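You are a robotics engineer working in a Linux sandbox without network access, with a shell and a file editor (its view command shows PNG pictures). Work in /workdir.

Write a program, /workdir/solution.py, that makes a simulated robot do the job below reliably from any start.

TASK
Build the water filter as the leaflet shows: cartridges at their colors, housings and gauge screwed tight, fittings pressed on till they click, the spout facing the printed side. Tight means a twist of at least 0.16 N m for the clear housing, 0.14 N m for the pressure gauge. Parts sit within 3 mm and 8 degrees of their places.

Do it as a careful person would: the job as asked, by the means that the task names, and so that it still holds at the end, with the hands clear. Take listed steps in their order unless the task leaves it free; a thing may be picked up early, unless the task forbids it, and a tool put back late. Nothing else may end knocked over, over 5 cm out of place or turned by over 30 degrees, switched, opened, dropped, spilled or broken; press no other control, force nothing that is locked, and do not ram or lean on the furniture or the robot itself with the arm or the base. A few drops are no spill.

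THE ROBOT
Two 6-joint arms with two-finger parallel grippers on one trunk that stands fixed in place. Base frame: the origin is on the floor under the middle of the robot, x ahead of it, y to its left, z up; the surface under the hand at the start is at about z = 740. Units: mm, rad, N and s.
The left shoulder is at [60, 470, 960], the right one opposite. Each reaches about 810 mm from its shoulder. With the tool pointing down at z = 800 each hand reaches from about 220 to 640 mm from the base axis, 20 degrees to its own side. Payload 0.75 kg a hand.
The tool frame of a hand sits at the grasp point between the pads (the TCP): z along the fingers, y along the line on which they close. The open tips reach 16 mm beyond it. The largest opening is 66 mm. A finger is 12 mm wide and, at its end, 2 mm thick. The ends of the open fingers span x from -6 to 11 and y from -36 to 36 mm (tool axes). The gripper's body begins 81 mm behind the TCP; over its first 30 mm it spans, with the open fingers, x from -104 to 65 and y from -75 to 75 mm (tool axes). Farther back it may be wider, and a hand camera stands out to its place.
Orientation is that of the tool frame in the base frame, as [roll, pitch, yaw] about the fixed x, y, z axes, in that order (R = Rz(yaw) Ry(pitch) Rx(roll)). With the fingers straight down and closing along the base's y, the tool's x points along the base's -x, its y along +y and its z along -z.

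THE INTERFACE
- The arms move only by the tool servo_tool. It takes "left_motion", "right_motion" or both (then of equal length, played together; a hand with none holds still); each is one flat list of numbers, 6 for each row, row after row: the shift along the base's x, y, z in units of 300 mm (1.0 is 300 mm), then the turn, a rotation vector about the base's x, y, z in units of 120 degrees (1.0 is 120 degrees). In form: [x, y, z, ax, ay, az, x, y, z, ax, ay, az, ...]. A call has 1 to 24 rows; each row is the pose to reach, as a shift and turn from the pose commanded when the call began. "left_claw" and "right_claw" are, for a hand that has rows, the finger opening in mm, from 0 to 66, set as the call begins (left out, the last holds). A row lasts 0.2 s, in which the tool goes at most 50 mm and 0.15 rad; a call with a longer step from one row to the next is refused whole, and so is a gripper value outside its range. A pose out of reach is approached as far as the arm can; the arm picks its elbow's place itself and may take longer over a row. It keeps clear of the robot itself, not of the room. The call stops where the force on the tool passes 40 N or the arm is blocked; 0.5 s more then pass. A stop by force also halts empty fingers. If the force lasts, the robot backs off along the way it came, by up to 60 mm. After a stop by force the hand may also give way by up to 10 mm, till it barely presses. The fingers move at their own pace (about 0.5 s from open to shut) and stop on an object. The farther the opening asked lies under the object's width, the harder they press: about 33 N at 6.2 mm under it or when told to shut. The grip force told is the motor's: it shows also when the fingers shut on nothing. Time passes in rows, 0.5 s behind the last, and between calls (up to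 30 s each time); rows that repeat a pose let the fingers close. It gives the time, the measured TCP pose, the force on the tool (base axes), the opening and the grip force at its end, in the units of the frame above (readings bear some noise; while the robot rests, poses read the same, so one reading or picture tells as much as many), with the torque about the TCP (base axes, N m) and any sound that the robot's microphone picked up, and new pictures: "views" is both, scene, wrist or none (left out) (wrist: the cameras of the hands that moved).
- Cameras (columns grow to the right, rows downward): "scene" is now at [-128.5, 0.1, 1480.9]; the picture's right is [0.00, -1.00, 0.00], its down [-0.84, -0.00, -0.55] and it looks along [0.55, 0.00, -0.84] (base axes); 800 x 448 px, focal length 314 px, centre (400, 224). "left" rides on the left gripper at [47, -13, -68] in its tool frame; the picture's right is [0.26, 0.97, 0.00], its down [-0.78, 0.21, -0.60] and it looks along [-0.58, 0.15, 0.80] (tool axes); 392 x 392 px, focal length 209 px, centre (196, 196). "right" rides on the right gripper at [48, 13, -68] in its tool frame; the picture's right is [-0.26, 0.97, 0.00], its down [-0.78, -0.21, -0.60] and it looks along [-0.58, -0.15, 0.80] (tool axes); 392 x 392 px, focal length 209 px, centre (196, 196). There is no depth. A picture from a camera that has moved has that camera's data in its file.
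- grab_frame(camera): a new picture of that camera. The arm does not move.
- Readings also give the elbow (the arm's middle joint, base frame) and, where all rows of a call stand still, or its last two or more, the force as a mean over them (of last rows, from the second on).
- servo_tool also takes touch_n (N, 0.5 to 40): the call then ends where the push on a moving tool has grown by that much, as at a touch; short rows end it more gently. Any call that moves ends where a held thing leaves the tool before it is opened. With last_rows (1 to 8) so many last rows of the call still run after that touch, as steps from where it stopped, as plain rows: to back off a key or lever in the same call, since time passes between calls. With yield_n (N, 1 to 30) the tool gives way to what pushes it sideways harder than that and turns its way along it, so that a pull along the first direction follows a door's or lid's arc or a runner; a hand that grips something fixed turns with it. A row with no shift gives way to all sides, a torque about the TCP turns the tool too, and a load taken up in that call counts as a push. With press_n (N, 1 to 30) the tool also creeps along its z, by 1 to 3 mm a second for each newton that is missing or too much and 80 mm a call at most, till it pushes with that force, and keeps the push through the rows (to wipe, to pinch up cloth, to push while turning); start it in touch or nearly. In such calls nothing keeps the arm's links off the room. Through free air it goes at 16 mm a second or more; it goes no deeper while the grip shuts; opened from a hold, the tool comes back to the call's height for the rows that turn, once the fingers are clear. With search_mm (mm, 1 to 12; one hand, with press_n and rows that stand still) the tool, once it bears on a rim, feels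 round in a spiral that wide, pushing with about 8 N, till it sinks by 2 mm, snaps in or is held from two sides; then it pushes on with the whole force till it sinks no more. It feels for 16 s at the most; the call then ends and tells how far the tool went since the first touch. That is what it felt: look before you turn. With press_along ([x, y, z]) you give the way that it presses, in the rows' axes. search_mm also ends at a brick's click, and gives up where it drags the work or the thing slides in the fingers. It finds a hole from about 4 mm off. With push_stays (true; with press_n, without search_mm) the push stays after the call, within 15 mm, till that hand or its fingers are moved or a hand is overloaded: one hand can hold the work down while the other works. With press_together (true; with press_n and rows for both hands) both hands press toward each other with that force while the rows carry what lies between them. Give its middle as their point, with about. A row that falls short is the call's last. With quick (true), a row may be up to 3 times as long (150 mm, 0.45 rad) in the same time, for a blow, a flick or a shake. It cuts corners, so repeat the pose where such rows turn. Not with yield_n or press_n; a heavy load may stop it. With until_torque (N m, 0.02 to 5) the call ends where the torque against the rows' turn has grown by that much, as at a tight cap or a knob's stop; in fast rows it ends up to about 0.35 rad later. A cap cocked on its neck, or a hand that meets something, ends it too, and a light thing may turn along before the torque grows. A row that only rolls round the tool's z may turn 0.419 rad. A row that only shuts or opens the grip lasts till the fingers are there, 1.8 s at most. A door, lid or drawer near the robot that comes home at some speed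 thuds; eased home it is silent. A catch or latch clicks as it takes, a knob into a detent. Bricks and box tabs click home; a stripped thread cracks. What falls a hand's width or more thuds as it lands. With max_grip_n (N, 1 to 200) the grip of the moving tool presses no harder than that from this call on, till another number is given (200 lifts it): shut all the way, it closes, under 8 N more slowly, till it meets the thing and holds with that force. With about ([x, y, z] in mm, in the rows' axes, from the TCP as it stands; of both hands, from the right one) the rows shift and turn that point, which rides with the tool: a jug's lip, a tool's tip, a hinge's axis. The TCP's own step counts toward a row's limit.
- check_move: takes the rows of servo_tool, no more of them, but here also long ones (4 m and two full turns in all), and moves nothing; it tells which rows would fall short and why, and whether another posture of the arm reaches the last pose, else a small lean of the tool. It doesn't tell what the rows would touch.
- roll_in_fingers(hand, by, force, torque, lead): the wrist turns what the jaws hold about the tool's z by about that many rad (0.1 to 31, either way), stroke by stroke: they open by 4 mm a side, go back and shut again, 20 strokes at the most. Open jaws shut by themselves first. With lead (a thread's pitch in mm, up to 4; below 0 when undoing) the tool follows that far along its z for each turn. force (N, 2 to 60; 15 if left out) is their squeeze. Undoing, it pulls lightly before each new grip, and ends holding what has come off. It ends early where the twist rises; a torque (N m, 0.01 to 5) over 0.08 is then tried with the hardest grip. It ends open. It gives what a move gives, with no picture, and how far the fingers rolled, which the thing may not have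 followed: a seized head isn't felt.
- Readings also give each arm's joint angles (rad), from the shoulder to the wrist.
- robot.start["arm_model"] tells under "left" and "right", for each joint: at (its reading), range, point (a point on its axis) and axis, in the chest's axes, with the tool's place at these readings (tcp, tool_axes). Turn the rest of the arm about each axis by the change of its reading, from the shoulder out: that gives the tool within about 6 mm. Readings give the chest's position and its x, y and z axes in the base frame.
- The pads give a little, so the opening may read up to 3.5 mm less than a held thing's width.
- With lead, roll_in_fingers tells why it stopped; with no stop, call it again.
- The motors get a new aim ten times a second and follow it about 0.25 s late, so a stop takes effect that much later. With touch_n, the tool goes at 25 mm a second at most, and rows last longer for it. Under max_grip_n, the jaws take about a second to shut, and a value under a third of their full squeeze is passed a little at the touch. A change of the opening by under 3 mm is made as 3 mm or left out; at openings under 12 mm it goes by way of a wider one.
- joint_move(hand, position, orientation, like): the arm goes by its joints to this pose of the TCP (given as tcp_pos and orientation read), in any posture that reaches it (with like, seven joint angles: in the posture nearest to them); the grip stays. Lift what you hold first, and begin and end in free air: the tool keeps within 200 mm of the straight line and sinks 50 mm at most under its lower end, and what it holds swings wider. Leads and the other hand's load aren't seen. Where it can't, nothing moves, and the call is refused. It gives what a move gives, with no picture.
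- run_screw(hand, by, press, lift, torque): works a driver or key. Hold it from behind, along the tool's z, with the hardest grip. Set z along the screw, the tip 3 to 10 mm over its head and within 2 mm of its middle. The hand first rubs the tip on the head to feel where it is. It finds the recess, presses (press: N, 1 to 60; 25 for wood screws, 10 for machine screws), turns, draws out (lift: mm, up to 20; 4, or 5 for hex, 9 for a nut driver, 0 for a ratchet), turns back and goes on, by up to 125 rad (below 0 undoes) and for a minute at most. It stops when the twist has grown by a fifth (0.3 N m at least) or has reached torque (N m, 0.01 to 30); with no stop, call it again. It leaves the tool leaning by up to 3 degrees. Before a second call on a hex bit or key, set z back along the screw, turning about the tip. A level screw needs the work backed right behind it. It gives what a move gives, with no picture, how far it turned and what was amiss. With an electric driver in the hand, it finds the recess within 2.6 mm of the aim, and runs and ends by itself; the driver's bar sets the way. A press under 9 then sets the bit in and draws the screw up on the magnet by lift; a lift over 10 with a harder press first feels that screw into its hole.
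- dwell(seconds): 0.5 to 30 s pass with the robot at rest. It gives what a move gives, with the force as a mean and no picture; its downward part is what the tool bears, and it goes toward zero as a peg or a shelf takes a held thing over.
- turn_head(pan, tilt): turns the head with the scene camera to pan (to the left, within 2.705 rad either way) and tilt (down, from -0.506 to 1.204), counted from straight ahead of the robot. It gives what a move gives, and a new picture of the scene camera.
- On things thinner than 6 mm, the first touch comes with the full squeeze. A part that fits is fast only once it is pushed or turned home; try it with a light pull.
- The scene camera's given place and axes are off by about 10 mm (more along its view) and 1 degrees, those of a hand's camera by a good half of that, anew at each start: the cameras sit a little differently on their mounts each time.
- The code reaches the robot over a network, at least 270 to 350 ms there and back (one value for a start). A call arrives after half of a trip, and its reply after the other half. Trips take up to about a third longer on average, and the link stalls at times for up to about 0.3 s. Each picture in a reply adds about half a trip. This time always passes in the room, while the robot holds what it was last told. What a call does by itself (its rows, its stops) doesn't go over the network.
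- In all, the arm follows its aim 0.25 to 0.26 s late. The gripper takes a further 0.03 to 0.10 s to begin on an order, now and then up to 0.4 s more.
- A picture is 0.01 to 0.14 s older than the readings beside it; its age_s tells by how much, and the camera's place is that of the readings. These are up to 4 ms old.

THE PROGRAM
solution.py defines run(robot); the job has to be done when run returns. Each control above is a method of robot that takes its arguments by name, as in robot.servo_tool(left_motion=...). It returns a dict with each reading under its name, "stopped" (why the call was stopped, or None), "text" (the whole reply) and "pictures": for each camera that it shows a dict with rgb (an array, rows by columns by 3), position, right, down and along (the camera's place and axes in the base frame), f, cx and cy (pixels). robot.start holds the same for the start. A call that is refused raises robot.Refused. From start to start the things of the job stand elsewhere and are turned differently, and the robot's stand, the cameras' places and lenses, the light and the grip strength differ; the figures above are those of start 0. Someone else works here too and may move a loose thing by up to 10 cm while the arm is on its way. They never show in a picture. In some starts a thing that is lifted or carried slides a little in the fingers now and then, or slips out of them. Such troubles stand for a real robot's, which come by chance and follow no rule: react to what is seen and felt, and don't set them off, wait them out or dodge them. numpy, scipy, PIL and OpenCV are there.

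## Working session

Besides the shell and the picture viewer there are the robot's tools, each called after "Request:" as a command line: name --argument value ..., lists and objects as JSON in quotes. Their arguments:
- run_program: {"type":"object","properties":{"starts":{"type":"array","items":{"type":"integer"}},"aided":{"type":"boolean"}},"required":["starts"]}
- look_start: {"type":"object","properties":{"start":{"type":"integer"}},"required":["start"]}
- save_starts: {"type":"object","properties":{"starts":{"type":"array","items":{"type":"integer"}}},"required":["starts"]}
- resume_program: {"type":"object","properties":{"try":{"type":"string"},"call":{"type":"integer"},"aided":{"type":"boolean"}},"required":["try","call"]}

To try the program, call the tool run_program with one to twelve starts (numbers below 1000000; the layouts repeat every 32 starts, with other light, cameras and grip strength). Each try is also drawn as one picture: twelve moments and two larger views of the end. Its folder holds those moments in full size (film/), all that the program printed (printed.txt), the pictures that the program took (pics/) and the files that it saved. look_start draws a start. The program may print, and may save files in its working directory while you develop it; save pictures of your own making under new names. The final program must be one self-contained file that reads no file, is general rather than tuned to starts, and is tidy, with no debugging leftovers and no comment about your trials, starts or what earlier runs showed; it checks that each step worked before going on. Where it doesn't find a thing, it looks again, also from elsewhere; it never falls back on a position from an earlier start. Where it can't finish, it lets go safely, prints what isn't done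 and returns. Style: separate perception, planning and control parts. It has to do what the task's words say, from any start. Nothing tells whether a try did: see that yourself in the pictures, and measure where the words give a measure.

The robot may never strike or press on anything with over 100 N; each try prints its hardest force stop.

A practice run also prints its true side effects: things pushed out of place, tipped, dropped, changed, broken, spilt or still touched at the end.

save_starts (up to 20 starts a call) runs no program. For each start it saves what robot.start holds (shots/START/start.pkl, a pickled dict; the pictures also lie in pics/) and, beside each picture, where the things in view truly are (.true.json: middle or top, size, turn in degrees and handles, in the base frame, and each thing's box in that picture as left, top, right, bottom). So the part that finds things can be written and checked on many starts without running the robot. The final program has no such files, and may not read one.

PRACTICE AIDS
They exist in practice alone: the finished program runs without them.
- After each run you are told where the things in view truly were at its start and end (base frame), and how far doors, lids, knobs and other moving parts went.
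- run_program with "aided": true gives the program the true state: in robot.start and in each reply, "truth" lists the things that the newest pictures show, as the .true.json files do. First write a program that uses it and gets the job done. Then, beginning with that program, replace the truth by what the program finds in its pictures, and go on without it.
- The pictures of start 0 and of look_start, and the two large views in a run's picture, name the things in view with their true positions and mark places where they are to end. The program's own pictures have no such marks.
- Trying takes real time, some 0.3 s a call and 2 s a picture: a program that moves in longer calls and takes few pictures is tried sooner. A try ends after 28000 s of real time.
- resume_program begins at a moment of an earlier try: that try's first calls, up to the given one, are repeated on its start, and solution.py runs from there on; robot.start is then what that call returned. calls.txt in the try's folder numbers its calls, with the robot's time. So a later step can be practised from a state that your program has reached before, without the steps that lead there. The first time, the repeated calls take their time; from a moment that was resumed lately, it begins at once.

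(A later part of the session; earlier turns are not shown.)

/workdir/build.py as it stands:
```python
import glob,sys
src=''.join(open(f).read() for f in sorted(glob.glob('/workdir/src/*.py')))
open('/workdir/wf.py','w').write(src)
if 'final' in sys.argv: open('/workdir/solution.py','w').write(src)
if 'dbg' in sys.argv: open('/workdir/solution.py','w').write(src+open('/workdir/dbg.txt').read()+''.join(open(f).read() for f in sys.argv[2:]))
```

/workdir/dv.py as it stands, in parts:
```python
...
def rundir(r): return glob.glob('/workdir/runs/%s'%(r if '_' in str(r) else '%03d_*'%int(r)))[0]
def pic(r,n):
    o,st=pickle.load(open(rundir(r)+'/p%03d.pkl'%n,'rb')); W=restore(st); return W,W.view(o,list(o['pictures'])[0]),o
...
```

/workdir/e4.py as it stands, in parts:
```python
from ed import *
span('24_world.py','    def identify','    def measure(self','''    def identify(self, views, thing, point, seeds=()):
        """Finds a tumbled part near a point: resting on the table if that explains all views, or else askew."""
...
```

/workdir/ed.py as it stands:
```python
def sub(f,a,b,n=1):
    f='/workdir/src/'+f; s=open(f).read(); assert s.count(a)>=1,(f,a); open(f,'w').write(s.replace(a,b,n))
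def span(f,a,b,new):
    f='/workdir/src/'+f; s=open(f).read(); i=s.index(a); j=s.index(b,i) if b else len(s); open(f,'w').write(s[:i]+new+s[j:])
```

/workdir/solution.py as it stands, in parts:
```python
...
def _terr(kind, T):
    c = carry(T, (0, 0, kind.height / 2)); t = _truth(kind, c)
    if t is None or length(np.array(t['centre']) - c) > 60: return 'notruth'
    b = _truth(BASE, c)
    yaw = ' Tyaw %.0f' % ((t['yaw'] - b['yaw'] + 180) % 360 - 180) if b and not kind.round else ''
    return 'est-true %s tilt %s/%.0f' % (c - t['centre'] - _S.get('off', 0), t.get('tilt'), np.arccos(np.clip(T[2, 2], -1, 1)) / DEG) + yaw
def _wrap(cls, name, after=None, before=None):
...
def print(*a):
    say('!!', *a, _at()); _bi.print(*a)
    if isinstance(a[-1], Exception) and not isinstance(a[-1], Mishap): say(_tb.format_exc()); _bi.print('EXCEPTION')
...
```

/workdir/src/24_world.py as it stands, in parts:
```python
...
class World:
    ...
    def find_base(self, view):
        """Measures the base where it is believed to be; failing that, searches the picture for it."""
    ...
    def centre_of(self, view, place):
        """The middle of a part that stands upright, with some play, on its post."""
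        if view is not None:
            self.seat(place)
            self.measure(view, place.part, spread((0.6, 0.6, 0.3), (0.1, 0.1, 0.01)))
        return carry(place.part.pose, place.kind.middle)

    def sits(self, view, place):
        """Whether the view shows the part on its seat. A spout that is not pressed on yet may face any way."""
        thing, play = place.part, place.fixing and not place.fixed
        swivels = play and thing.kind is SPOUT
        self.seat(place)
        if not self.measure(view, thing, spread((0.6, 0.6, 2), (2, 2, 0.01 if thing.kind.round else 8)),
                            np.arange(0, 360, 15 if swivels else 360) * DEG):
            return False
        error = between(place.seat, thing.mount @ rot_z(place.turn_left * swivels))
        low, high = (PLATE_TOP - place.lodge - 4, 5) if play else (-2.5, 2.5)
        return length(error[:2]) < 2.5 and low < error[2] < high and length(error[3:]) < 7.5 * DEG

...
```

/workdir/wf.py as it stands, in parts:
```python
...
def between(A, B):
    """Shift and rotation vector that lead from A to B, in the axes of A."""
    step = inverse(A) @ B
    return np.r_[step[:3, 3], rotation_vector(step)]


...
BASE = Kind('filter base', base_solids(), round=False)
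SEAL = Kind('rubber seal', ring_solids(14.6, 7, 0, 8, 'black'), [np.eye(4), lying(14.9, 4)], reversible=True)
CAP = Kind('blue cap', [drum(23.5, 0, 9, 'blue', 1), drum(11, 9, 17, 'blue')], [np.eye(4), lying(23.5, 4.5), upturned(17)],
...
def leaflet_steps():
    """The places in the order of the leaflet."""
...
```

```bash
cd /workdir; python3 - <<'E'
from ed import *
sub('24_world.py',"thing, play = place.part, place.fixing and not place.fixed","thing, play = place.part, bool(place.fixing) and not place.fixed")
E
cat > t70.py <<'E'
from dv import *
for r in (33,34,82):
    d=rundir('039_start%d'%r); n=len(glob.glob(d+'/p*.pkl'))
    W,v,o=pic('039_start%d'%r,n); W.find_base(v); P=leaflet_steps()[4]; P.part=[t for t in W.parts if t.kind is SEAL and t.mount is not None][0]
    print(W.sits(v,P),between(P.seat,P.part.mount),W.centre_of(v,P))
E
python3 t70.py; for s in 82 33 34 35 37 38 40 43 44 45 47 48; do awk '/STEP rubber seal/{f=1} f' runs/039_start$s/t.txt | grep -E "held p|enter|glide left [1-9]" | sed -E 's/ +/ /g; s/rubber seal //; s/ q \[.*//; s/\[[0-9]+ p[0-9]+ [0-9]+s\]//; s/share //; s/est-true//' | tr '\n' '|' | sed -E 's/held (p[0-9]+) ([0-9.]+) (n[0-9]+) \[[^]]*\]/\1 \2 \3/g'; echo; done; for s in 82 34 35 45 48; do echo == $s; grep -B4 -A7 Mishap runs/039_start$s/t.txt | cut -c1-170 | head -36; done
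```

```text
True [-0.72 -0.01  1.01  0.01 -0.   -0.  ] [ 341.49 -112.1   784.08]
True [-0.14 -0.06  0.75  0.02 -0.    0.  ] [321.74 -23.5  784.12]
True [-0.39 -0.76  1.19 -0.    0.   -0.  ] [375.6  134.04 784.1 ]
 p71 0.97 n84  [-0.3 0.3 0.3] tilt 0/0| enter left 0.2 [ 0.5 -0.5 3.8 -0.4 -0.2 0.2] F 0.9| p72 0.96 n75  [-0. 1. 0.7] tilt 1/1|
 p62 0.99 n79  [-0.1 0.5 -0.9] tilt 0/0| enter left -0.4 [-0.2 -0.2 4.4 0.4 -0. -0.1] F -0.9| p63 0.89 n68  [-0.2 -0.6 0.6] tilt 1/0|
 p78 0.97 n95  [-1. 0.6 -0.4] tilt 1/1| enter left 0.3 [ 0.4 -0.2 3.7 -0.5 -0.1 0.1] F 0.1| p79 0.87 n79  [-1.1 1.1 0.7] tilt 0/1|
 p66 0.91 n93  [-0.7 -0.8 0.2] tilt 1/0| enter left -1.3 [ 0.5 1.1 5.3 0. -0.1 0.2] F -0.4| p67 0.93 n83  [-0.7 -0.7 2. ] tilt 9/4|
 p60 0.89 n81  [ 0.4 -0.2 -1. ] tilt 0/0| enter left 0.3 [ 0.7 0.2 3.7 -0.1 -0.3 -0. ] F -1.3| p61 0.89 n73  [ 0.4 0.2 -0.2] tilt 2/1|
 p62 0.98 n89  [-0.2 -0. -1.1] tilt 0/0| enter left 0.4 [-0.6 0.9 3.6 -0.4 -0.4 0.1] F 3.0| glide left 8.3 [-0.6 0.9 -8.3 -0.5 -0.4 0.2] F 5.2 | p63 0.80 n66  [ 0.1 -0.3 -1.4] tilt 4/1| p64 0.96 n87  [-0.9 -0.5 0.2] tilt 7/5| enter left -2.0 [ 0.8 -0.3 6. -0.2 0. -0. ] F -0.1| p65 0.90 n69  [-0.4 -0.7 0.5] tilt 8/6|
 p60 0.98 n96  [-0.3 0.2 -0.5] tilt 0/0| enter left -1.1 [ 0.3 0.1 5.1 -0.4 -0.3 -0. ] F -2.1| p61 0.99 n93  [-1.2 0.6 0.8] tilt 5/6|
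 p74 1.00 n90  [-0.5 -0.1 0.1] tilt 0/0| enter left -0.0 [-1. 0.6 4. -0.3 0.1 0.3] F 2.8| glide left 7.4 [-0.5 0.8 -7.4 -0.2 -0. 0.1] F 4.3 | p75 0.97 n65  [-0.3 0.4 1.2] tilt 23/21| p76 0.98 n65  [-0.6 0. 1.5] tilt 22/21| enter left 0.2 [ 1.1 -0.8 3.8 -0. -0.5 -0.2] F -0.9| p77 0.96 n53  [-1.7 0.3 1.4] tilt 4/4|
 p72 0.99 n94  [-0.6 0.9 -0.1] tilt 0/0| enter left -0.9 [ 2. -0.9 4.9 -0.2 -0.5 -0.1] F 0.6| p73 0.94 n73  [-0.9 0.4 1.1] tilt 6/0|
 p87 0.97 n89  [0.4 0.7 0.7] tilt 0/0| enter left 0.2 [ 0.1 -0. 3.8 -0.3 -0.4 0.3] F 1.3| p88 0.99 n74  [-0.3 0.1 1.8] tilt 5/6|
 p62 0.95 n72  [-0.9 0.1 -0.1] tilt 0/0| enter left -0.3 [ 0.2 -1. 4.3 -0.3 -0.2 -0.1] F -1.1| p63 0.99 n76  [-0.9 0.6 1. ] tilt 0/0|
 p72 0.98 n84  [-0.1 0.1 -0.5] tilt 0/0| enter left 0.2 [ 0.3 -0.2 3.8 -0.4 -0. 0. ] F 0.7| p73 0.89 n71  [-0.6 -0.2 0.5] tilt 1/0|
== 82
    base p32 share 0.99 n250 moved [ 0. -0. -0.] est-true [ 3.7 -2.4] 0.0
    refine p33 inlet elbow r5 ok share 0.74 n63 [ 368.7 -586.7] rest 2 est-true [-3.2  6.9  1.6] tilt 91/90 Tyaw -176
  pick inlet elbow right cost 5.3 grasp 185 w 38.4 lean 50>40 to [490.  60.] rest 0 [142 p33 560s]
    refine p34 inlet elbow r5 FAIL share 0.48 n42 [ 368.7 -586.7] rest 2 est-true [-3.2  6.9  1.6] tilt 91/90 Tyaw -176
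!! Mishap: the inlet elbow is not where it was [144 p34 564s]
STEP inlet elbow    [150 p34 572s]
    base p35 share 1.00 n252 moved [ 0. -0.  0.] est-true [ 3.7 -2.5] 0.0
    refine p36 inlet elbow r25 ok share 1.00 n34 [ 370.4 -586.3] rest 2 est-true [-1.5  7.3  1.6] tilt 91/90 Tyaw -176
    refine p37 inlet elbow r2 ok share 0.82 n59 [ 367.4 -586. ] rest 2 est-true [-4.5  7.6  1.6] tilt 91/90 Tyaw -176
  pick inlet elbow right cost 6.5 grasp 185 w 38.4 lean 50>40 to [490.  60.] rest 0 [157 p37 596s]
    refine p38 inlet elbow r5 ok share 0.48 n42 [ 365.  -585.6] rest 2 est-true [-6.9  8.   1.6] tilt 91/90 Tyaw -176
    glide left 0.0 [ 0.3  0.2 -0.   0.1  1.1 -0.2] F -12.1 [165 p38 605s]
== 34
    base p71 share 0.99 n153 moved [ 0.2 -0.3  0. ] est-true [-0.8 -4.4] -0.2
    refine p72 rubber seal r2 ok share 0.37 n34 [554.7 663.2] rest 0 est-true [ 8.8 -0.3  0. ] tilt 0/0
  pick rubber seal left cost 0.0 grasp 7 w 30 lean 0>0 to [321.7 -23.2] rest None [550 p72 1208s]
    refine p73 rubber seal r5 FAIL share 0.34 n34 [554.7 663.2] rest 0 est-true [ 8.8 -0.3  0. ] tilt 0/0
!! Mishap: the rubber seal is not where it was [552 p73 1210s]
STEP rubber seal of stage 1    [557 p73 1215s]
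    base p74 share 0.99 n153 moved [ 0.  -0.1  0. ] est-true [-0.7 -4.5] -0.2
    refine p75 rubber seal r25 ok share 0.73 n30 [553.8 663.3] rest 0 est-true [ 7.9 -0.2  0. ] tilt 0/0
    refine p76 rubber seal r5 ok share 0.58 n46 [490.9 404.4] rest 0 est-true [ 5.  -0.1  0. ] tilt 0/0
  pick rubber seal left cost 0.8 grasp 7 w 30 lean 0>0 to [321.8 -23.2] rest None [562 p76 1226s]
    refine p77 rubber seal r5 ok share 0.53 n52 [490.9 404.6] rest 0 est-true [5.  0.1 0. ] tilt 0/0
    glide left -0.1 [-0.1  0.   0.1 -0.   0.1 -0.1] F -0.1 [570 p77 1232s]
== 35
    base p39 share 1.00 n185 moved [ 0.3 -0.3 -0.1] est-true [ 1.8 -0.6] -0.2
    refine p40 red port cap r2 FAIL share 0.00 n0 [ 246.9 -257.5] rest 0 notruth
    refine p40 red port cap r60 FAIL share 0.00 n0 [ 246.9 -257.5] rest 0 notruth
    refine p41 red port cap r25 FAIL share 0.00 n0 [ 246.9 -257.5] rest 0 notruth
!! Mishap: the red port cap is not where it was [227 p41 699s]
STEP red port cap    [232 p41 705s]
    base p42 share 1.00 n185 moved [ 0.1 -0.1 -0. ] est-true [ 1.9 -0.5] -0.2
    discover p42 [('red port cap', [232.0, -346.0])]
    refine p43 red port cap r25 ok share 1.00 n20 [ 232.5 -349.2] rest 0 est-true [-1.1 -0.2  0.5] tilt 0/0
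    refine p44 red port cap r2 ok share 0.97 n37 [ 233.6 -349.2] rest 0 est-true [ 0.  -0.2  0.5] tilt 0/0
  pick red port cap right cost 2.4 grasp 20 w 20.04826894736544 lean 10>10 to [371.5  15.4] rest None [238 p44 716s]
    refine p45 red port cap r5 ok share 0.94 n45 [ 233.4 -349. ] rest 0 est-true [-0.3 -0.   0.5] tilt 0/0
== 45
    base p57 share 1.00 n236 moved [ 0.6  0.1 -0. ] est-true [-0.9  0.3] -0.3
    refine p58 pressure gauge r1 FAIL share 0.00 n0 [ 478.8 -297.2] rest 0 notruth
    refine p58 pressure gauge r60 FAIL share 0.00 n0 [ 478.8 -297.2] rest 0 notruth
    refine p59 pressure gauge r25 FAIL share 0.00 n0 [ 478.8 -297.2] rest 0 notruth
!! Mishap: the pressure gauge is not where it was [410 p59 961s]
STEP pressure gauge    [415 p59 965s]
    base p60 share 1.00 n237 moved [ 0.1  0.  -0. ] est-true [-0.9  0.2] -0.3
    discover p60 [('pressure gauge', [406.0, -264.0])]
    refine p61 pressure gauge r25 FAIL share 0.00 n0 [ 406.3 -263.5] rest 0 est-true [ 0.3 -1.4  0.2] tilt 0/0
    discover p61 [('pressure gauge', None)]
    refine p62 blue cap r5 ok share 1.00 n47 [520.8 481.4] rest 0 est-true [-0.2  1.6  0.5] tilt 0/0
    discover p62 [('pressure gauge', None)]
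--
    discover p67 [('pressure gauge', None)]
    discover p68 [('pressure gauge', None)]
    discover p69 [('pressure gauge', None)]
  STOCK missing ['pressure gauge'] [441 p69 1010s]
!! Mishap: no pressure gauge is in sight [441 p69 1010s]
STEP pressure gauge    [447 p69 1018s]
    base p70 share 1.00 n237 moved [ 0.  0. -0.] est-true [-0.9  0.2] -0.3
    discover p70 [('pressure gauge', [406.0, -264.0])]
    refine p72 pressure gauge r25 ok share 1.00 n13 [ 407.  -262.4] rest 0 est-true [ 1.  -0.2  0.2] tilt 0/0
    identify pressure gauge True 0 [453 p72 1032s]
    refine p73 pressure gauge r2 ok share 0.97 n61 [ 406.7 -262.7] rest 0 est-true [ 0.7 -0.6  0.2] tilt 0/0
  pick pressure gauge right cost 5.5 grasp 19 w 40.09653789473088 lean 0>0 to [295. -90.] rest 0 [456 p73 1039s]
== 48
    refine p54 pressure gauge r5 ok share 0.94 n119 [ 308.2 -168.8] rest 0 est-true [ 1.9 -1.8  0.2] tilt 0/0
    glide left -1.3 [ 1.6  0.4  1.3  0.1 -0.3 -0.3] F -1.5 [317 p54 852s]
    gripped w 37.9 err [-0.9  0.4  0.3  0.  -0.2 -0.1] q [ 51.  28. 110.  -2.  43.   5.] [319 p54 855s]
      STOP stopped in row 8 (right hand): the held thing left the tool; the commanded pose is now the
!! Mishap: stopped in row 8 (right hand): the held thing left the tool; the commanded pose is now the measured one [321 p54 858s]
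STEP pressure gauge    [327 p54 865s]
    base p55 share 0.99 n179 moved [ 0.  0. -0.] est-true [2.4 2.9] 0.1
    discover p55 [('pressure gauge', [331.0, -77.0])]
    refine p57 pressure gauge r25 ok share 0.92 n58 [337.3 -78.3] rest 2 est-true [ 2.2 -0.7 -0.2] tilt 60/58
    identify pressure gauge True 2 [332 p57 876s]
    refine p58 pressure gauge r2 ok share 0.84 n76 [337.  -78.8] rest 2 est-true [ 1.8 -1.2 -0.2] tilt 60/58
  pick pressure gauge right cost 4.7 grasp 23 w 40.09653789473088 lean 18>40 to [325.  15.] rest 0 [334 p58 882s]
```

```bash
cd /workdir && ls && wc -l src/*.py && ls runs | tail -5
```

```text
__pycache__
adj.py
ba.py
ba2.py
basep.pkl
build.py
cal.pkl
cal2.pkl
cals.pkl
ctl.py
dbg.txt
dev.py
dv.py
e1.py
e2.py
e3.py
e4.py
e5.py
e6.py
ed.py
fake.py
fing.py
fit.py
fric.py
fric2.py
held_cases.pkl
hs.py
kin.py
kin2.py
lay.py
layouts.pkl
lib0.py
lint.py
mont.py
parts_ba.py
pics
runs
shots
sim.py
simA.txt
simB.txt
simB2.txt
solution.py
sp.py
sq.py
src
start0
t1.py
t10.py
t11.py
t12.py
t13.py
t14.py
t15.py
t16.py
t17.py
t18.py
t19.py
t2.py
t20.py
t21.py
t22.py
t23.py
t24.py
t25.py
t26.py
t27.py
t28.py
t29.py
t3.py
t30.py
t31.py
t32.py
t33.py
t34.py
t35.py
t36.py
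t37.py
t38.py
t39.py
t4.py
t40.py
t41.py
t42.py
t43.py
t44.py
t45.py
t46.py
t47.py
t48.py
t49.py
t5.py
t50.py
t51.py
t52.py
t52off.txt
t53.py
t54.py
t6.py
t60.py
t61.pkl
t61.py
t62.py
t63.py
t64.py
t65.py
t66.py
t67.py
t68.py
t69.py
t7.py
t70.py
t8.py
t9.py
tab.py
v
wf.py
x_drop.py
x_exp.py
x_only.py
x_sp.py
   115 src/00_geometry.py
   147 src/10_models.py
   198 src/12_parts.py
   353 src/20_view.py
    91 src/22_calibration.py
   331 src/24_world.py
   149 src/30_space.py
   356 src/32_planner.py
   279 src/40_control.py
   553 src/50_job.py
  2572 total
039_start44
039_start45
039_start47
039_start48
039_start82
```

```bash
cd /workdir && cat src/24_world.py
```

```text
UNCONFIRMED = 25.0
WORK_AREA = (500, 50), 700
SLIPS = [(pivot, sag) for sag in (0, 6) for pivot in (0, 6, -6, 14, -14, 24, -24, 36, -36)]


class World:
    """What is known of the table and the things on it."""

    def __init__(self, start):
        self.calibration = Calibration(start)
        self.table = Thing(TABLE)
        self.leaflet = Thing(LEAFLET)
        self.base = Thing(BASE)
        self.parts = [Thing(kind) for kind in PARTS]
        self.refuted = []
        self.tumbled = False
        self.wood = {}

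    def loose(self, kind=None):
        return [thing for thing in self.parts if thing.mount is None and thing.pose is not None and kind in (None, thing.kind)]

    def missing(self, kind=None):
        return [thing for thing in self.parts if thing.pose is None and kind in (None, thing.kind)]

    def doubtful(self):
        return [thing for thing in self.loose() if thing.doubt >= UNCONFIRMED]

    def pieces(self, without=()):
        things = [self.base, self.leaflet, *self.parts]
        return [piece for thing in things if thing.pose is not None and thing not in without for piece in thing.pieces]

    def lies_on_table(self, points, margin):
        return (np.abs(carry(inverse(self.table.pose), points)[..., :2]) < TABLE.vertices.max(0)[:2] - margin).all(-1)

    def view(self, reading, camera):
        """The picture of a reading, with the camera's true pose and the table's colour in it."""
        picture, screens = reading['pictures'][camera], [(PLATFORM, np.eye(4))]
        if camera in HANDS:
            q = joint_reading(reading, camera)
            screens += [(solid, self.calibration.tool(camera, q)) for solid in finger_solids(reading[camera + '_gripper_width'])]
            view = View(picture, lambda: self.calibration.camera(camera, q), screens)
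        else:
            view = View(picture, lambda: self.calibration.scene_camera(picture), screens)
        view.ignore(view.mask(screens, 2))
        top = self.table.pieces if self.table.pose is not None else [(box((350, 700), (-450, 450), (-1, 0), 'wood'), on_table(0, 0))]
        bare = view.mask(top) & ~view.mask(screens + self.pieces(), 4)
        if bare.sum() > 15000 or camera not in self.wood:
            self.wood[camera] = np.median(view.colours[bare if bare.any() else view.cover > 0], 0)
        view.wood = self.wood[camera]
        return view

    # ---- furniture, base and calibration

    def find_furniture(self, view):
        """Finds the leaflet and the table in an overview."""
        flat = spread((40, 40, 0.1), (0.01, 0.01, 5))
        found = view.search(LEAFLET, (730, 50), 300, yaws=np.arange(-40, 41, 4) * DEG)
        self.leaflet.pose = view.fit(LEAFLET.solids, found[0][2], flat).pose
        _, spot = max((view.slide(TABLE, 0, on_table(610, 0, yaw), 50) for yaw in np.arange(-20, 21, 2) * DEG),
                      key=lambda item: item[0])
        self.table.pose = view.fit(TABLE.solids, spot, flat, self.leaflet.pieces + view.screens,
                                   reaches=(24, 16, 10, 5, 3)).pose

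    def move_base(self, shift, turn, spot=None):
        """The base may have moved by about that much (mm, degrees), maybe to a known spot."""
        self.calibration.loosen_base(shift, turn, spot)
        self.base.pose = self.calibration.base
        for thing in self.parts:
            if thing.mount is not None:
                thing.pose = self.base.pose @ thing.mount

    def observe_base(self, view, least_share, **options):
        fit = self.calibration.observe(view, BASE.solids, lambda: inverse(view.locate()) @ self.calibration.base,
                                       spread(0.3, 0.1), least_share, others=self.pieces([self.base]) + view.screens, **options)
        self.move_base(0, 0)
        return fit is not None

    def search_base(self, view, centre, radius, yaws=None):
        """The spot at which the base, with what is built on it, fits the picture best."""
        mounted = [solid.moved(thing.mount) for thing in self.parts if thing.mount is not None for solid in thing.kind.solids]
        built = Kind(BASE.name, BASE.solids + mounted, round=False)
        spots = [spot @ turn for _, _, spot in view.search(built, centre, radius, yaws=yaws)[:4]
                 for turn in [np.eye(4)] + [rot_z(np.pi)] * (yaws is None)]
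        fits = [view.fit(built.solids, spot, spread((10, 10, 3), (1, 1, 4)), view.screens) for spot in spots]
        best = max(fits, key=lambda fit: fit.share, default=None)
        return None if best is None else on_table(*best.pose[:2, 3], heading(best.pose))

    def find_base(self, view):
        """Measures the base where it is believed to be; failing that, searches the picture for it."""
        if self.base.pose is not None:
            self.move_base(1, 0.4)
            if self.observe_base(view, 0.7, tries=3):
                return True
        before = self.calibration.state.copy(), self.calibration.covariance.copy()
        spot = self.search_base(view, (450, 50) if self.base.pose is None else self.base.pose[:2, 3], 200)
        if spot is None:
            return False
        self.move_base(10, 4, spot)
        if self.observe_base(view, 0.6, tries=3):
            return True
        self.calibration.state, self.calibration.covariance = before
        self.move_base(0, 0)
        return False

    def calibrate(self, overview, readings):
        """Learns the errors of arms and cameras from an overview and each hand's pictures; tells how many were of use."""
        calibration, used = self.calibration, {}
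        for rough in (True, False):
            calibration.forget()
            self.observe_base(self.view(overview, 'scene'), 0.6)
            for hand, series in readings.items():
                view = self.view(series[0], hand)
                view.image = np.mean([self.view(reading, hand).image for reading in series], 0)
                calibration.observe(view, finger_solids(series[0][hand + '_gripper_width']),
                                    lambda: inverse(calibration.mount(hand)), spread(0.1, 0.15), 0.6,
                                    reaches=(20, 14, 10, 6, 4, 2.5), tries=12, enough=0.95)
            for hand, series in readings.items():
                used[hand] = 0
                for reading in series:
                    view = self.view(reading, hand)
                    found = view.search(BASE, self.base.pose[:2, 3], 50,
                                        yaws=heading(self.base.pose) + np.array([-5, 0, 5]) * DEG) if rough else []
                    used[hand] += self.observe_base(view, 0.78, start=found[0][2] if found else None, tries=8,
                                                    reaches=(14, 10, 6, 4, 2.5) if rough else (5, 3, 2))
        return used

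    # ---- parts

    def may_lie(self, kind, point):
        """Whether such a part may be at this point: on the table, within reach, not under the leaflet, not disproved."""
        x, y, _ = carry(inverse(self.leaflet.pose), point)
        return (self.lies_on_table(point, 5) and (x < 15 or abs(y) > 222)
                and min(length(point[:2] - shoulder[:2, 3]) for shoulder in SHOULDER.values()) < 790
                and not any(kind is other and length(point[:2] - xy) < 25 for other, xy in self.refuted))

    def discover(self, view, centre, radius):
        """Looks for the parts whose places are not known, among the pixels that nothing else explains."""
        cover = view.cover.copy()
        view.ignore(view.mask(self.pieces(), 1))
        for least in (0.62, 0.45, 0.33):
            for kind in dict.fromkeys(thing.kind for thing in self.missing()):
                for thing in self.missing(kind):
                    found = view.search(kind, centre, radius, None, self.tumbled, lambda point: self.may_lie(kind, point))
                    if not found or found[0][0] < least:
                        break
                    _, thing.rest, spot = found[0]
                    thing.pose, thing.doubt = spot @ kind.rests[thing.rest], UNCONFIRMED
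                    view.ignore(view.mask(thing.pieces, 1))
        view.restore(cover)

    def disprove(self, thing):
        """The part is not where it was believed to be."""
        if thing.doubt >= UNCONFIRMED:
            self.refuted.append((thing.kind, thing.spot[:2, 3]))
        thing.pose = None

    def exposure(self, view, thing):
        """The share of the thing that the view should show."""
        points = carry(thing.pose, thing.kind.vertices[::7] * 0.9 + 0.1 * thing.kind.vertices.mean(0))
        pieces = [(solid, view.local(T)) for solid, T in thing.pieces + view.screens + self.pieces([thing])]
        pixels = view.pixel(points)
        return np.mean(view.contains(pixels, 3) & (view.first_hits(pieces, pixels) < len(thing.pieces)))

    def review(self, view):
        """Checks in an overview that the loose parts are still in their places, and looks for those that are not."""
        gone = [thing for thing in self.loose() if thing.rest is not None and self.exposure(view, thing) > 0.8
                and view.slide(thing.kind, thing.rest, thing.spot, 4)[0] < thing.kind.least_score(thing.rest)
                and self.fit_resting(view, thing, thing.rest, thing.spot).share < thing.kind.least_share + 0.2]
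        for thing in gone:
            thing.pose = None
        self.discover(view, *WORK_AREA)

    def inspect(self, view, reach=380):
        """Measures the loose parts that a hand's camera sees well and that are not known as exactly yet."""
        for thing in self.loose():
            distance = length(view.camera[:3, 3] - thing.pose[:3, 3])
            if distance < min(reach, 120 * thing.doubt) and self.exposure(view, thing) > 0.8:
                self.refine(view, thing, thing.doubt)

    def right_end(self, view, thing, T):
        """1 if the end that faces the camera looks as it should with the part at T, -1 if like the other one, else 0."""
        kind, sight = thing.kind, carry(inverse(T), view.camera[:3, 3])
        if not (self.tumbled and kind.hollow) or abs(sight[2]) < 0.4 * length(sight):
            return 0
        angles, z = np.linspace(0, 2 * np.pi, 16, endpoint=False), kind.solids[0].vertices[:, 2].max() * (sight[2] > 0)
        pixels = view.pixel(carry(T, [(r * np.cos(a), r * np.sin(a), z) for r in kind.hollow[:2] for a in angles]))
        pieces = [(solid, view.local(place)) for solid, place in [(kind.solids[0], T)] + self.pieces([thing]) + view.screens]
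        seen = (view.contains(pixels) & (view.first_hits(pieces, pixels) == 0)).reshape(2, -1).all(0)
        if seen.sum() < 6:
            return 0
        first, second = view.colours[tuple(np.rint(pixels).clip(0, view.size - 1).astype(int).T[::-1])][:, 0].reshape(2, -1)
        return 1 if (np.mean((second - first)[seen]) > kind.hollow[2]) == (sight[2] < 0) else -1

    def fit(self, views, thing, solids, expected, covariance, **options):
        others = self.pieces([thing])
        return fit_outline([(view, others + view.screens) for view in views], solids, expected, covariance, **options)

    def fit_resting(self, view, thing, rest, spot):
        """The spot of a thing that rests on the table, by its outline."""
        resting = thing.kind.rests[rest]
        turns = len(thing.kind.yaws(resting)) > 1
        return self.fit([view], thing, [solid.moved(resting) for solid in thing.kind.look(rest)], spot,
                        spread((5, 5, 0.3), (0.3, 0.3, 12 if turns else 0.01)), tries=2)

    @staticmethod
    def convinces(thing, score, rest, fit):
        """The poorer the colours and the shorter the outline, the plainer it has to be; less will do where nothing moved."""
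        kind, unmoved = thing.kind, (np.abs(between(thing.spot, fit.pose)) < np.repeat((2.5, 5 * DEG), 3)).all()
        least = kind.least_share + np.clip(kind.least_score(rest) - score, -0.12, 0.12) + 0.02 * max(0, 20 - fit.points)
        return fit.points >= 12 and fit.share >= max(0.36, least - 0.15 * (unmoved and thing.doubt < UNCONFIRMED))

    def refine(self, view, thing, radius):
        """Finds the thing near where it is believed to be and measures it."""
        if thing.rest is None:
            return self.measure(view, thing, spread(1.5, 3))
        kind, cover = thing.kind, view.cover.copy()
        view.ignore(view.mask([(solid, T) for solid, T in self.pieces([thing])
                               if length(carry(T, solid.vertices.mean(0))[:2] - thing.spot[:2, 3]) > 10], 1))
        score, spot = view.slide(kind, thing.rest, thing.spot, 4)
        found = [(score, thing.rest, spot)]
        if radius >= UNCONFIRMED:
            found = view.search(kind, thing.spot[:2, 3], radius, tumbled=self.tumbled)[:6]
        found = [item for item in found if item[0] > max(kind.least_score(item[1]), found[0][0] - 0.12)]
        view.restore(cover)
        fits = [(score, rest, self.fit_resting(view, thing, rest, spot))
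                for score, rest, spot in found + [(score, thing.rest, thing.spot)]]
        fits = [(score + fit.share - 0.05 * (rest != thing.rest), rest, fit.pose) for score, rest, fit in fits
                if self.convinces(thing, score, rest, fit)]
        if not fits:
            return False
        _, rest, spot = max(fits, key=lambda item: item[0])
        if self.right_end(view, thing, spot @ kind.rests[rest]) < 0:
            rest, spot = (2, 1, 0)[rest], spot @ rot_z(np.pi)
            spot = self.fit_resting(view, thing, rest, spot).pose
        thing.pose, thing.rest = on_table(*spot[:2, 3], heading(spot)) @ kind.rests[rest], rest
        thing.doubt = length(view.camera[:3, 3] - spot[:3, 3]) / 150
        return True

    def askew(self, views, thing, point, seeds=()):
        """The best fit of a part that lies anyhow near a point or near one of the seed poses."""
        kind, dice = thing.kind, np.random.default_rng(0)
        solids, centred = kind.look(not seeds), pose(*-kind.middle)
        for view in views:
            view.discount(self.pieces([thing]))
        turns = [rot_z(yaw) @ rest for rest in kind.rests for yaw in kind.yaws(rest)[::1 + (kind.height > 50)]]
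        turns = [frame(turn[:3, :3], point) for turn in turns] + [pose(*point) @ twist(np.r_[0, 0, 0, turn])
                                                                  for turn in dice.normal(0, 1.3, (40, 3))]
        guesses = [match_in_space(views, solids, turn @ centred, kind.middle, 70) for turn in turns]
        for blur in (18, 12, 7):
            guesses = sorted(guesses, key=lambda item: -item[0])[:8]
            guesses += [match_in_space(views, solids, T @ pose(*kind.middle) @ twist(np.r_[0, 0, 0, turn]) @ centred, kind.middle, 12)
                        for _, T in guesses for turn in dice.normal(0, blur * DEG, (5, 3))]
        for view in views:
            view.restore(view.cover)
        doubt = covariance_at(centred, spread(4, (12, 12, 0.01 if kind.round else 12)))
        fits = [self.fit(views, thing, solids, T, doubt)
                for T in [T for _, T in sorted(guesses, key=lambda item: -item[0])[:10]] + list(seeds)]
        fits = [fit for fit in fits if carry(fit.pose, kind.vertices)[:, 2].min() > TABLE_Z - 3]
        return max(fits, key=lambda fit: fit.share * min(1, fit.points / 40), default=Fit(None, None, 0.0, 0))

    def identify(self, views, thing, point, seeds=()):
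        """Finds a tumbled part near a point: resting on the table if that explains all views, or else askew."""
        kind, resting = thing.kind, 0.0
        if thing.pose is not None and thing.rest is not None and self.refine(views[0], thing, UNCONFIRMED):
            resting = self.fit(views, thing, kind.look(thing.rest), thing.pose, spread(0.7, 0.7)).share
        if resting < kind.least_share + 0.25:
            fit = self.askew(views, thing, point, seeds)
            if fit.points >= 30 and fit.share > max(resting, kind.least_share) + 0.1:
                if resting == 0 or length(carry(fit.pose, kind.middle) - carry(thing.pose, kind.middle)) > 9:
                    wrong = sum(self.right_end(view, thing, fit.pose) for view in views) < 0
                    if wrong:
                        fit = self.fit(views, thing, kind.solids, kind.flipped(fit.pose), spread((2, 2, 6), (4, 4, 0.01)), tries=6)
                    thing.pose, thing.rest, thing.doubt = fit.pose, None, 3.0
                return True
        return resting >= kind.least_share - 0.1

    def measure(self, view, thing, covariance, turns=(0,)):
        """Measures a part by its outline, trying it at these turns; False if it is not about where expected."""
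        fit = max((self.fit([view], thing, thing.kind.solids, thing.pose @ rot_z(turn), covariance, tries=4) for turn in turns),
                  key=lambda fit: fit.points * (1 - 0.45 / max(fit.share, 0.01)))
        if fit.share < thing.kind.least_share or fit.points < 12:
            return False
        thing.pose = fit.pose
        if thing.mount is not None:
            thing.mount = inverse(self.base.pose) @ fit.pose
        return True

    def seat(self, place):
        """Takes the part to be on its seat."""
        place.part.pose, place.part.mount = self.base.pose @ place.seat, place.seat

    def centre_of(self, view, place):
        """The middle of a part that stands upright, with some play, on its post."""
        if view is not None:
            self.seat(place)
            self.measure(view, place.part, spread((0.6, 0.6, 0.3), (0.1, 0.1, 0.01)))
        return carry(place.part.pose, place.kind.middle)

    def sits(self, view, place):
        """Whether the view shows the part on its seat. A spout that is not pressed on yet may face any way."""
        thing, play = place.part, bool(place.fixing) and not place.fixed
        swivels = play and thing.kind is SPOUT
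        self.seat(place)
        if not self.measure(view, thing, spread((0.6, 0.6, 2), (2, 2, 0.01 if thing.kind.round else 8)),
                            np.arange(0, 360, 15 if swivels else 360) * DEG):
            return False
        error = between(place.seat, thing.mount @ rot_z(place.turn_left * swivels))
        low, high = (PLATE_TOP - place.lodge - 4, 5) if play else (-2.5, 2.5)
        return length(error[:2]) < 2.5 and low < error[2] < high and length(error[3:]) < 7.5 * DEG

    def caught(self, views, place):
        """Looks for a part that hangs too high or askew on its place, or lies beside it."""
        seeds = [self.base.pose @ place.mount(z) @ twist(np.r_[0, 0, 0, tilt, 0] * DEG)
                 for z in np.arange(place.entry + 2, place.lodge, -8) for tilt in ((0, 0), (14, 0), (-14, 0), (0, 14), (0, -14))]
        return self.identify(views, place.part, carry(self.base.pose @ place.seat, place.kind.middle), seeds)

    def measure_held(self, view, thing, pads):
        """The pose of a part in the fingers; that it slid or pivoted is believed only if that fits clearly better."""
        held, solids = inverse(pads) @ thing.pose, thing.kind.solids
        best = self.fit([view], thing, solids, thing.pose, covariance_at(held, spread((0.8, 0.3, 0.8), (0.5, 0.7, 1))))
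        to_beat, points = best.share + 0.1, 0.9 * best.points
        for pivot, sag in SLIPS:
            if to_beat > 0.97:
                break
            fit = self.fit([view], thing, solids, raised(pads, -sag) @ rot_y(pivot * DEG) @ held,
                           covariance_at(held, spread((2, 0.3, 2.5), (0.7, 4, 2))), reaches=(12, 8, 5, 3, 2.5))
            if fit.share > to_beat and fit.points > points:
                best, to_beat, points = fit, fit.share + 0.02, 0.9 * fit.points
        return best if best.share >= thing.kind.least_share and best.points >= 12 else None
```

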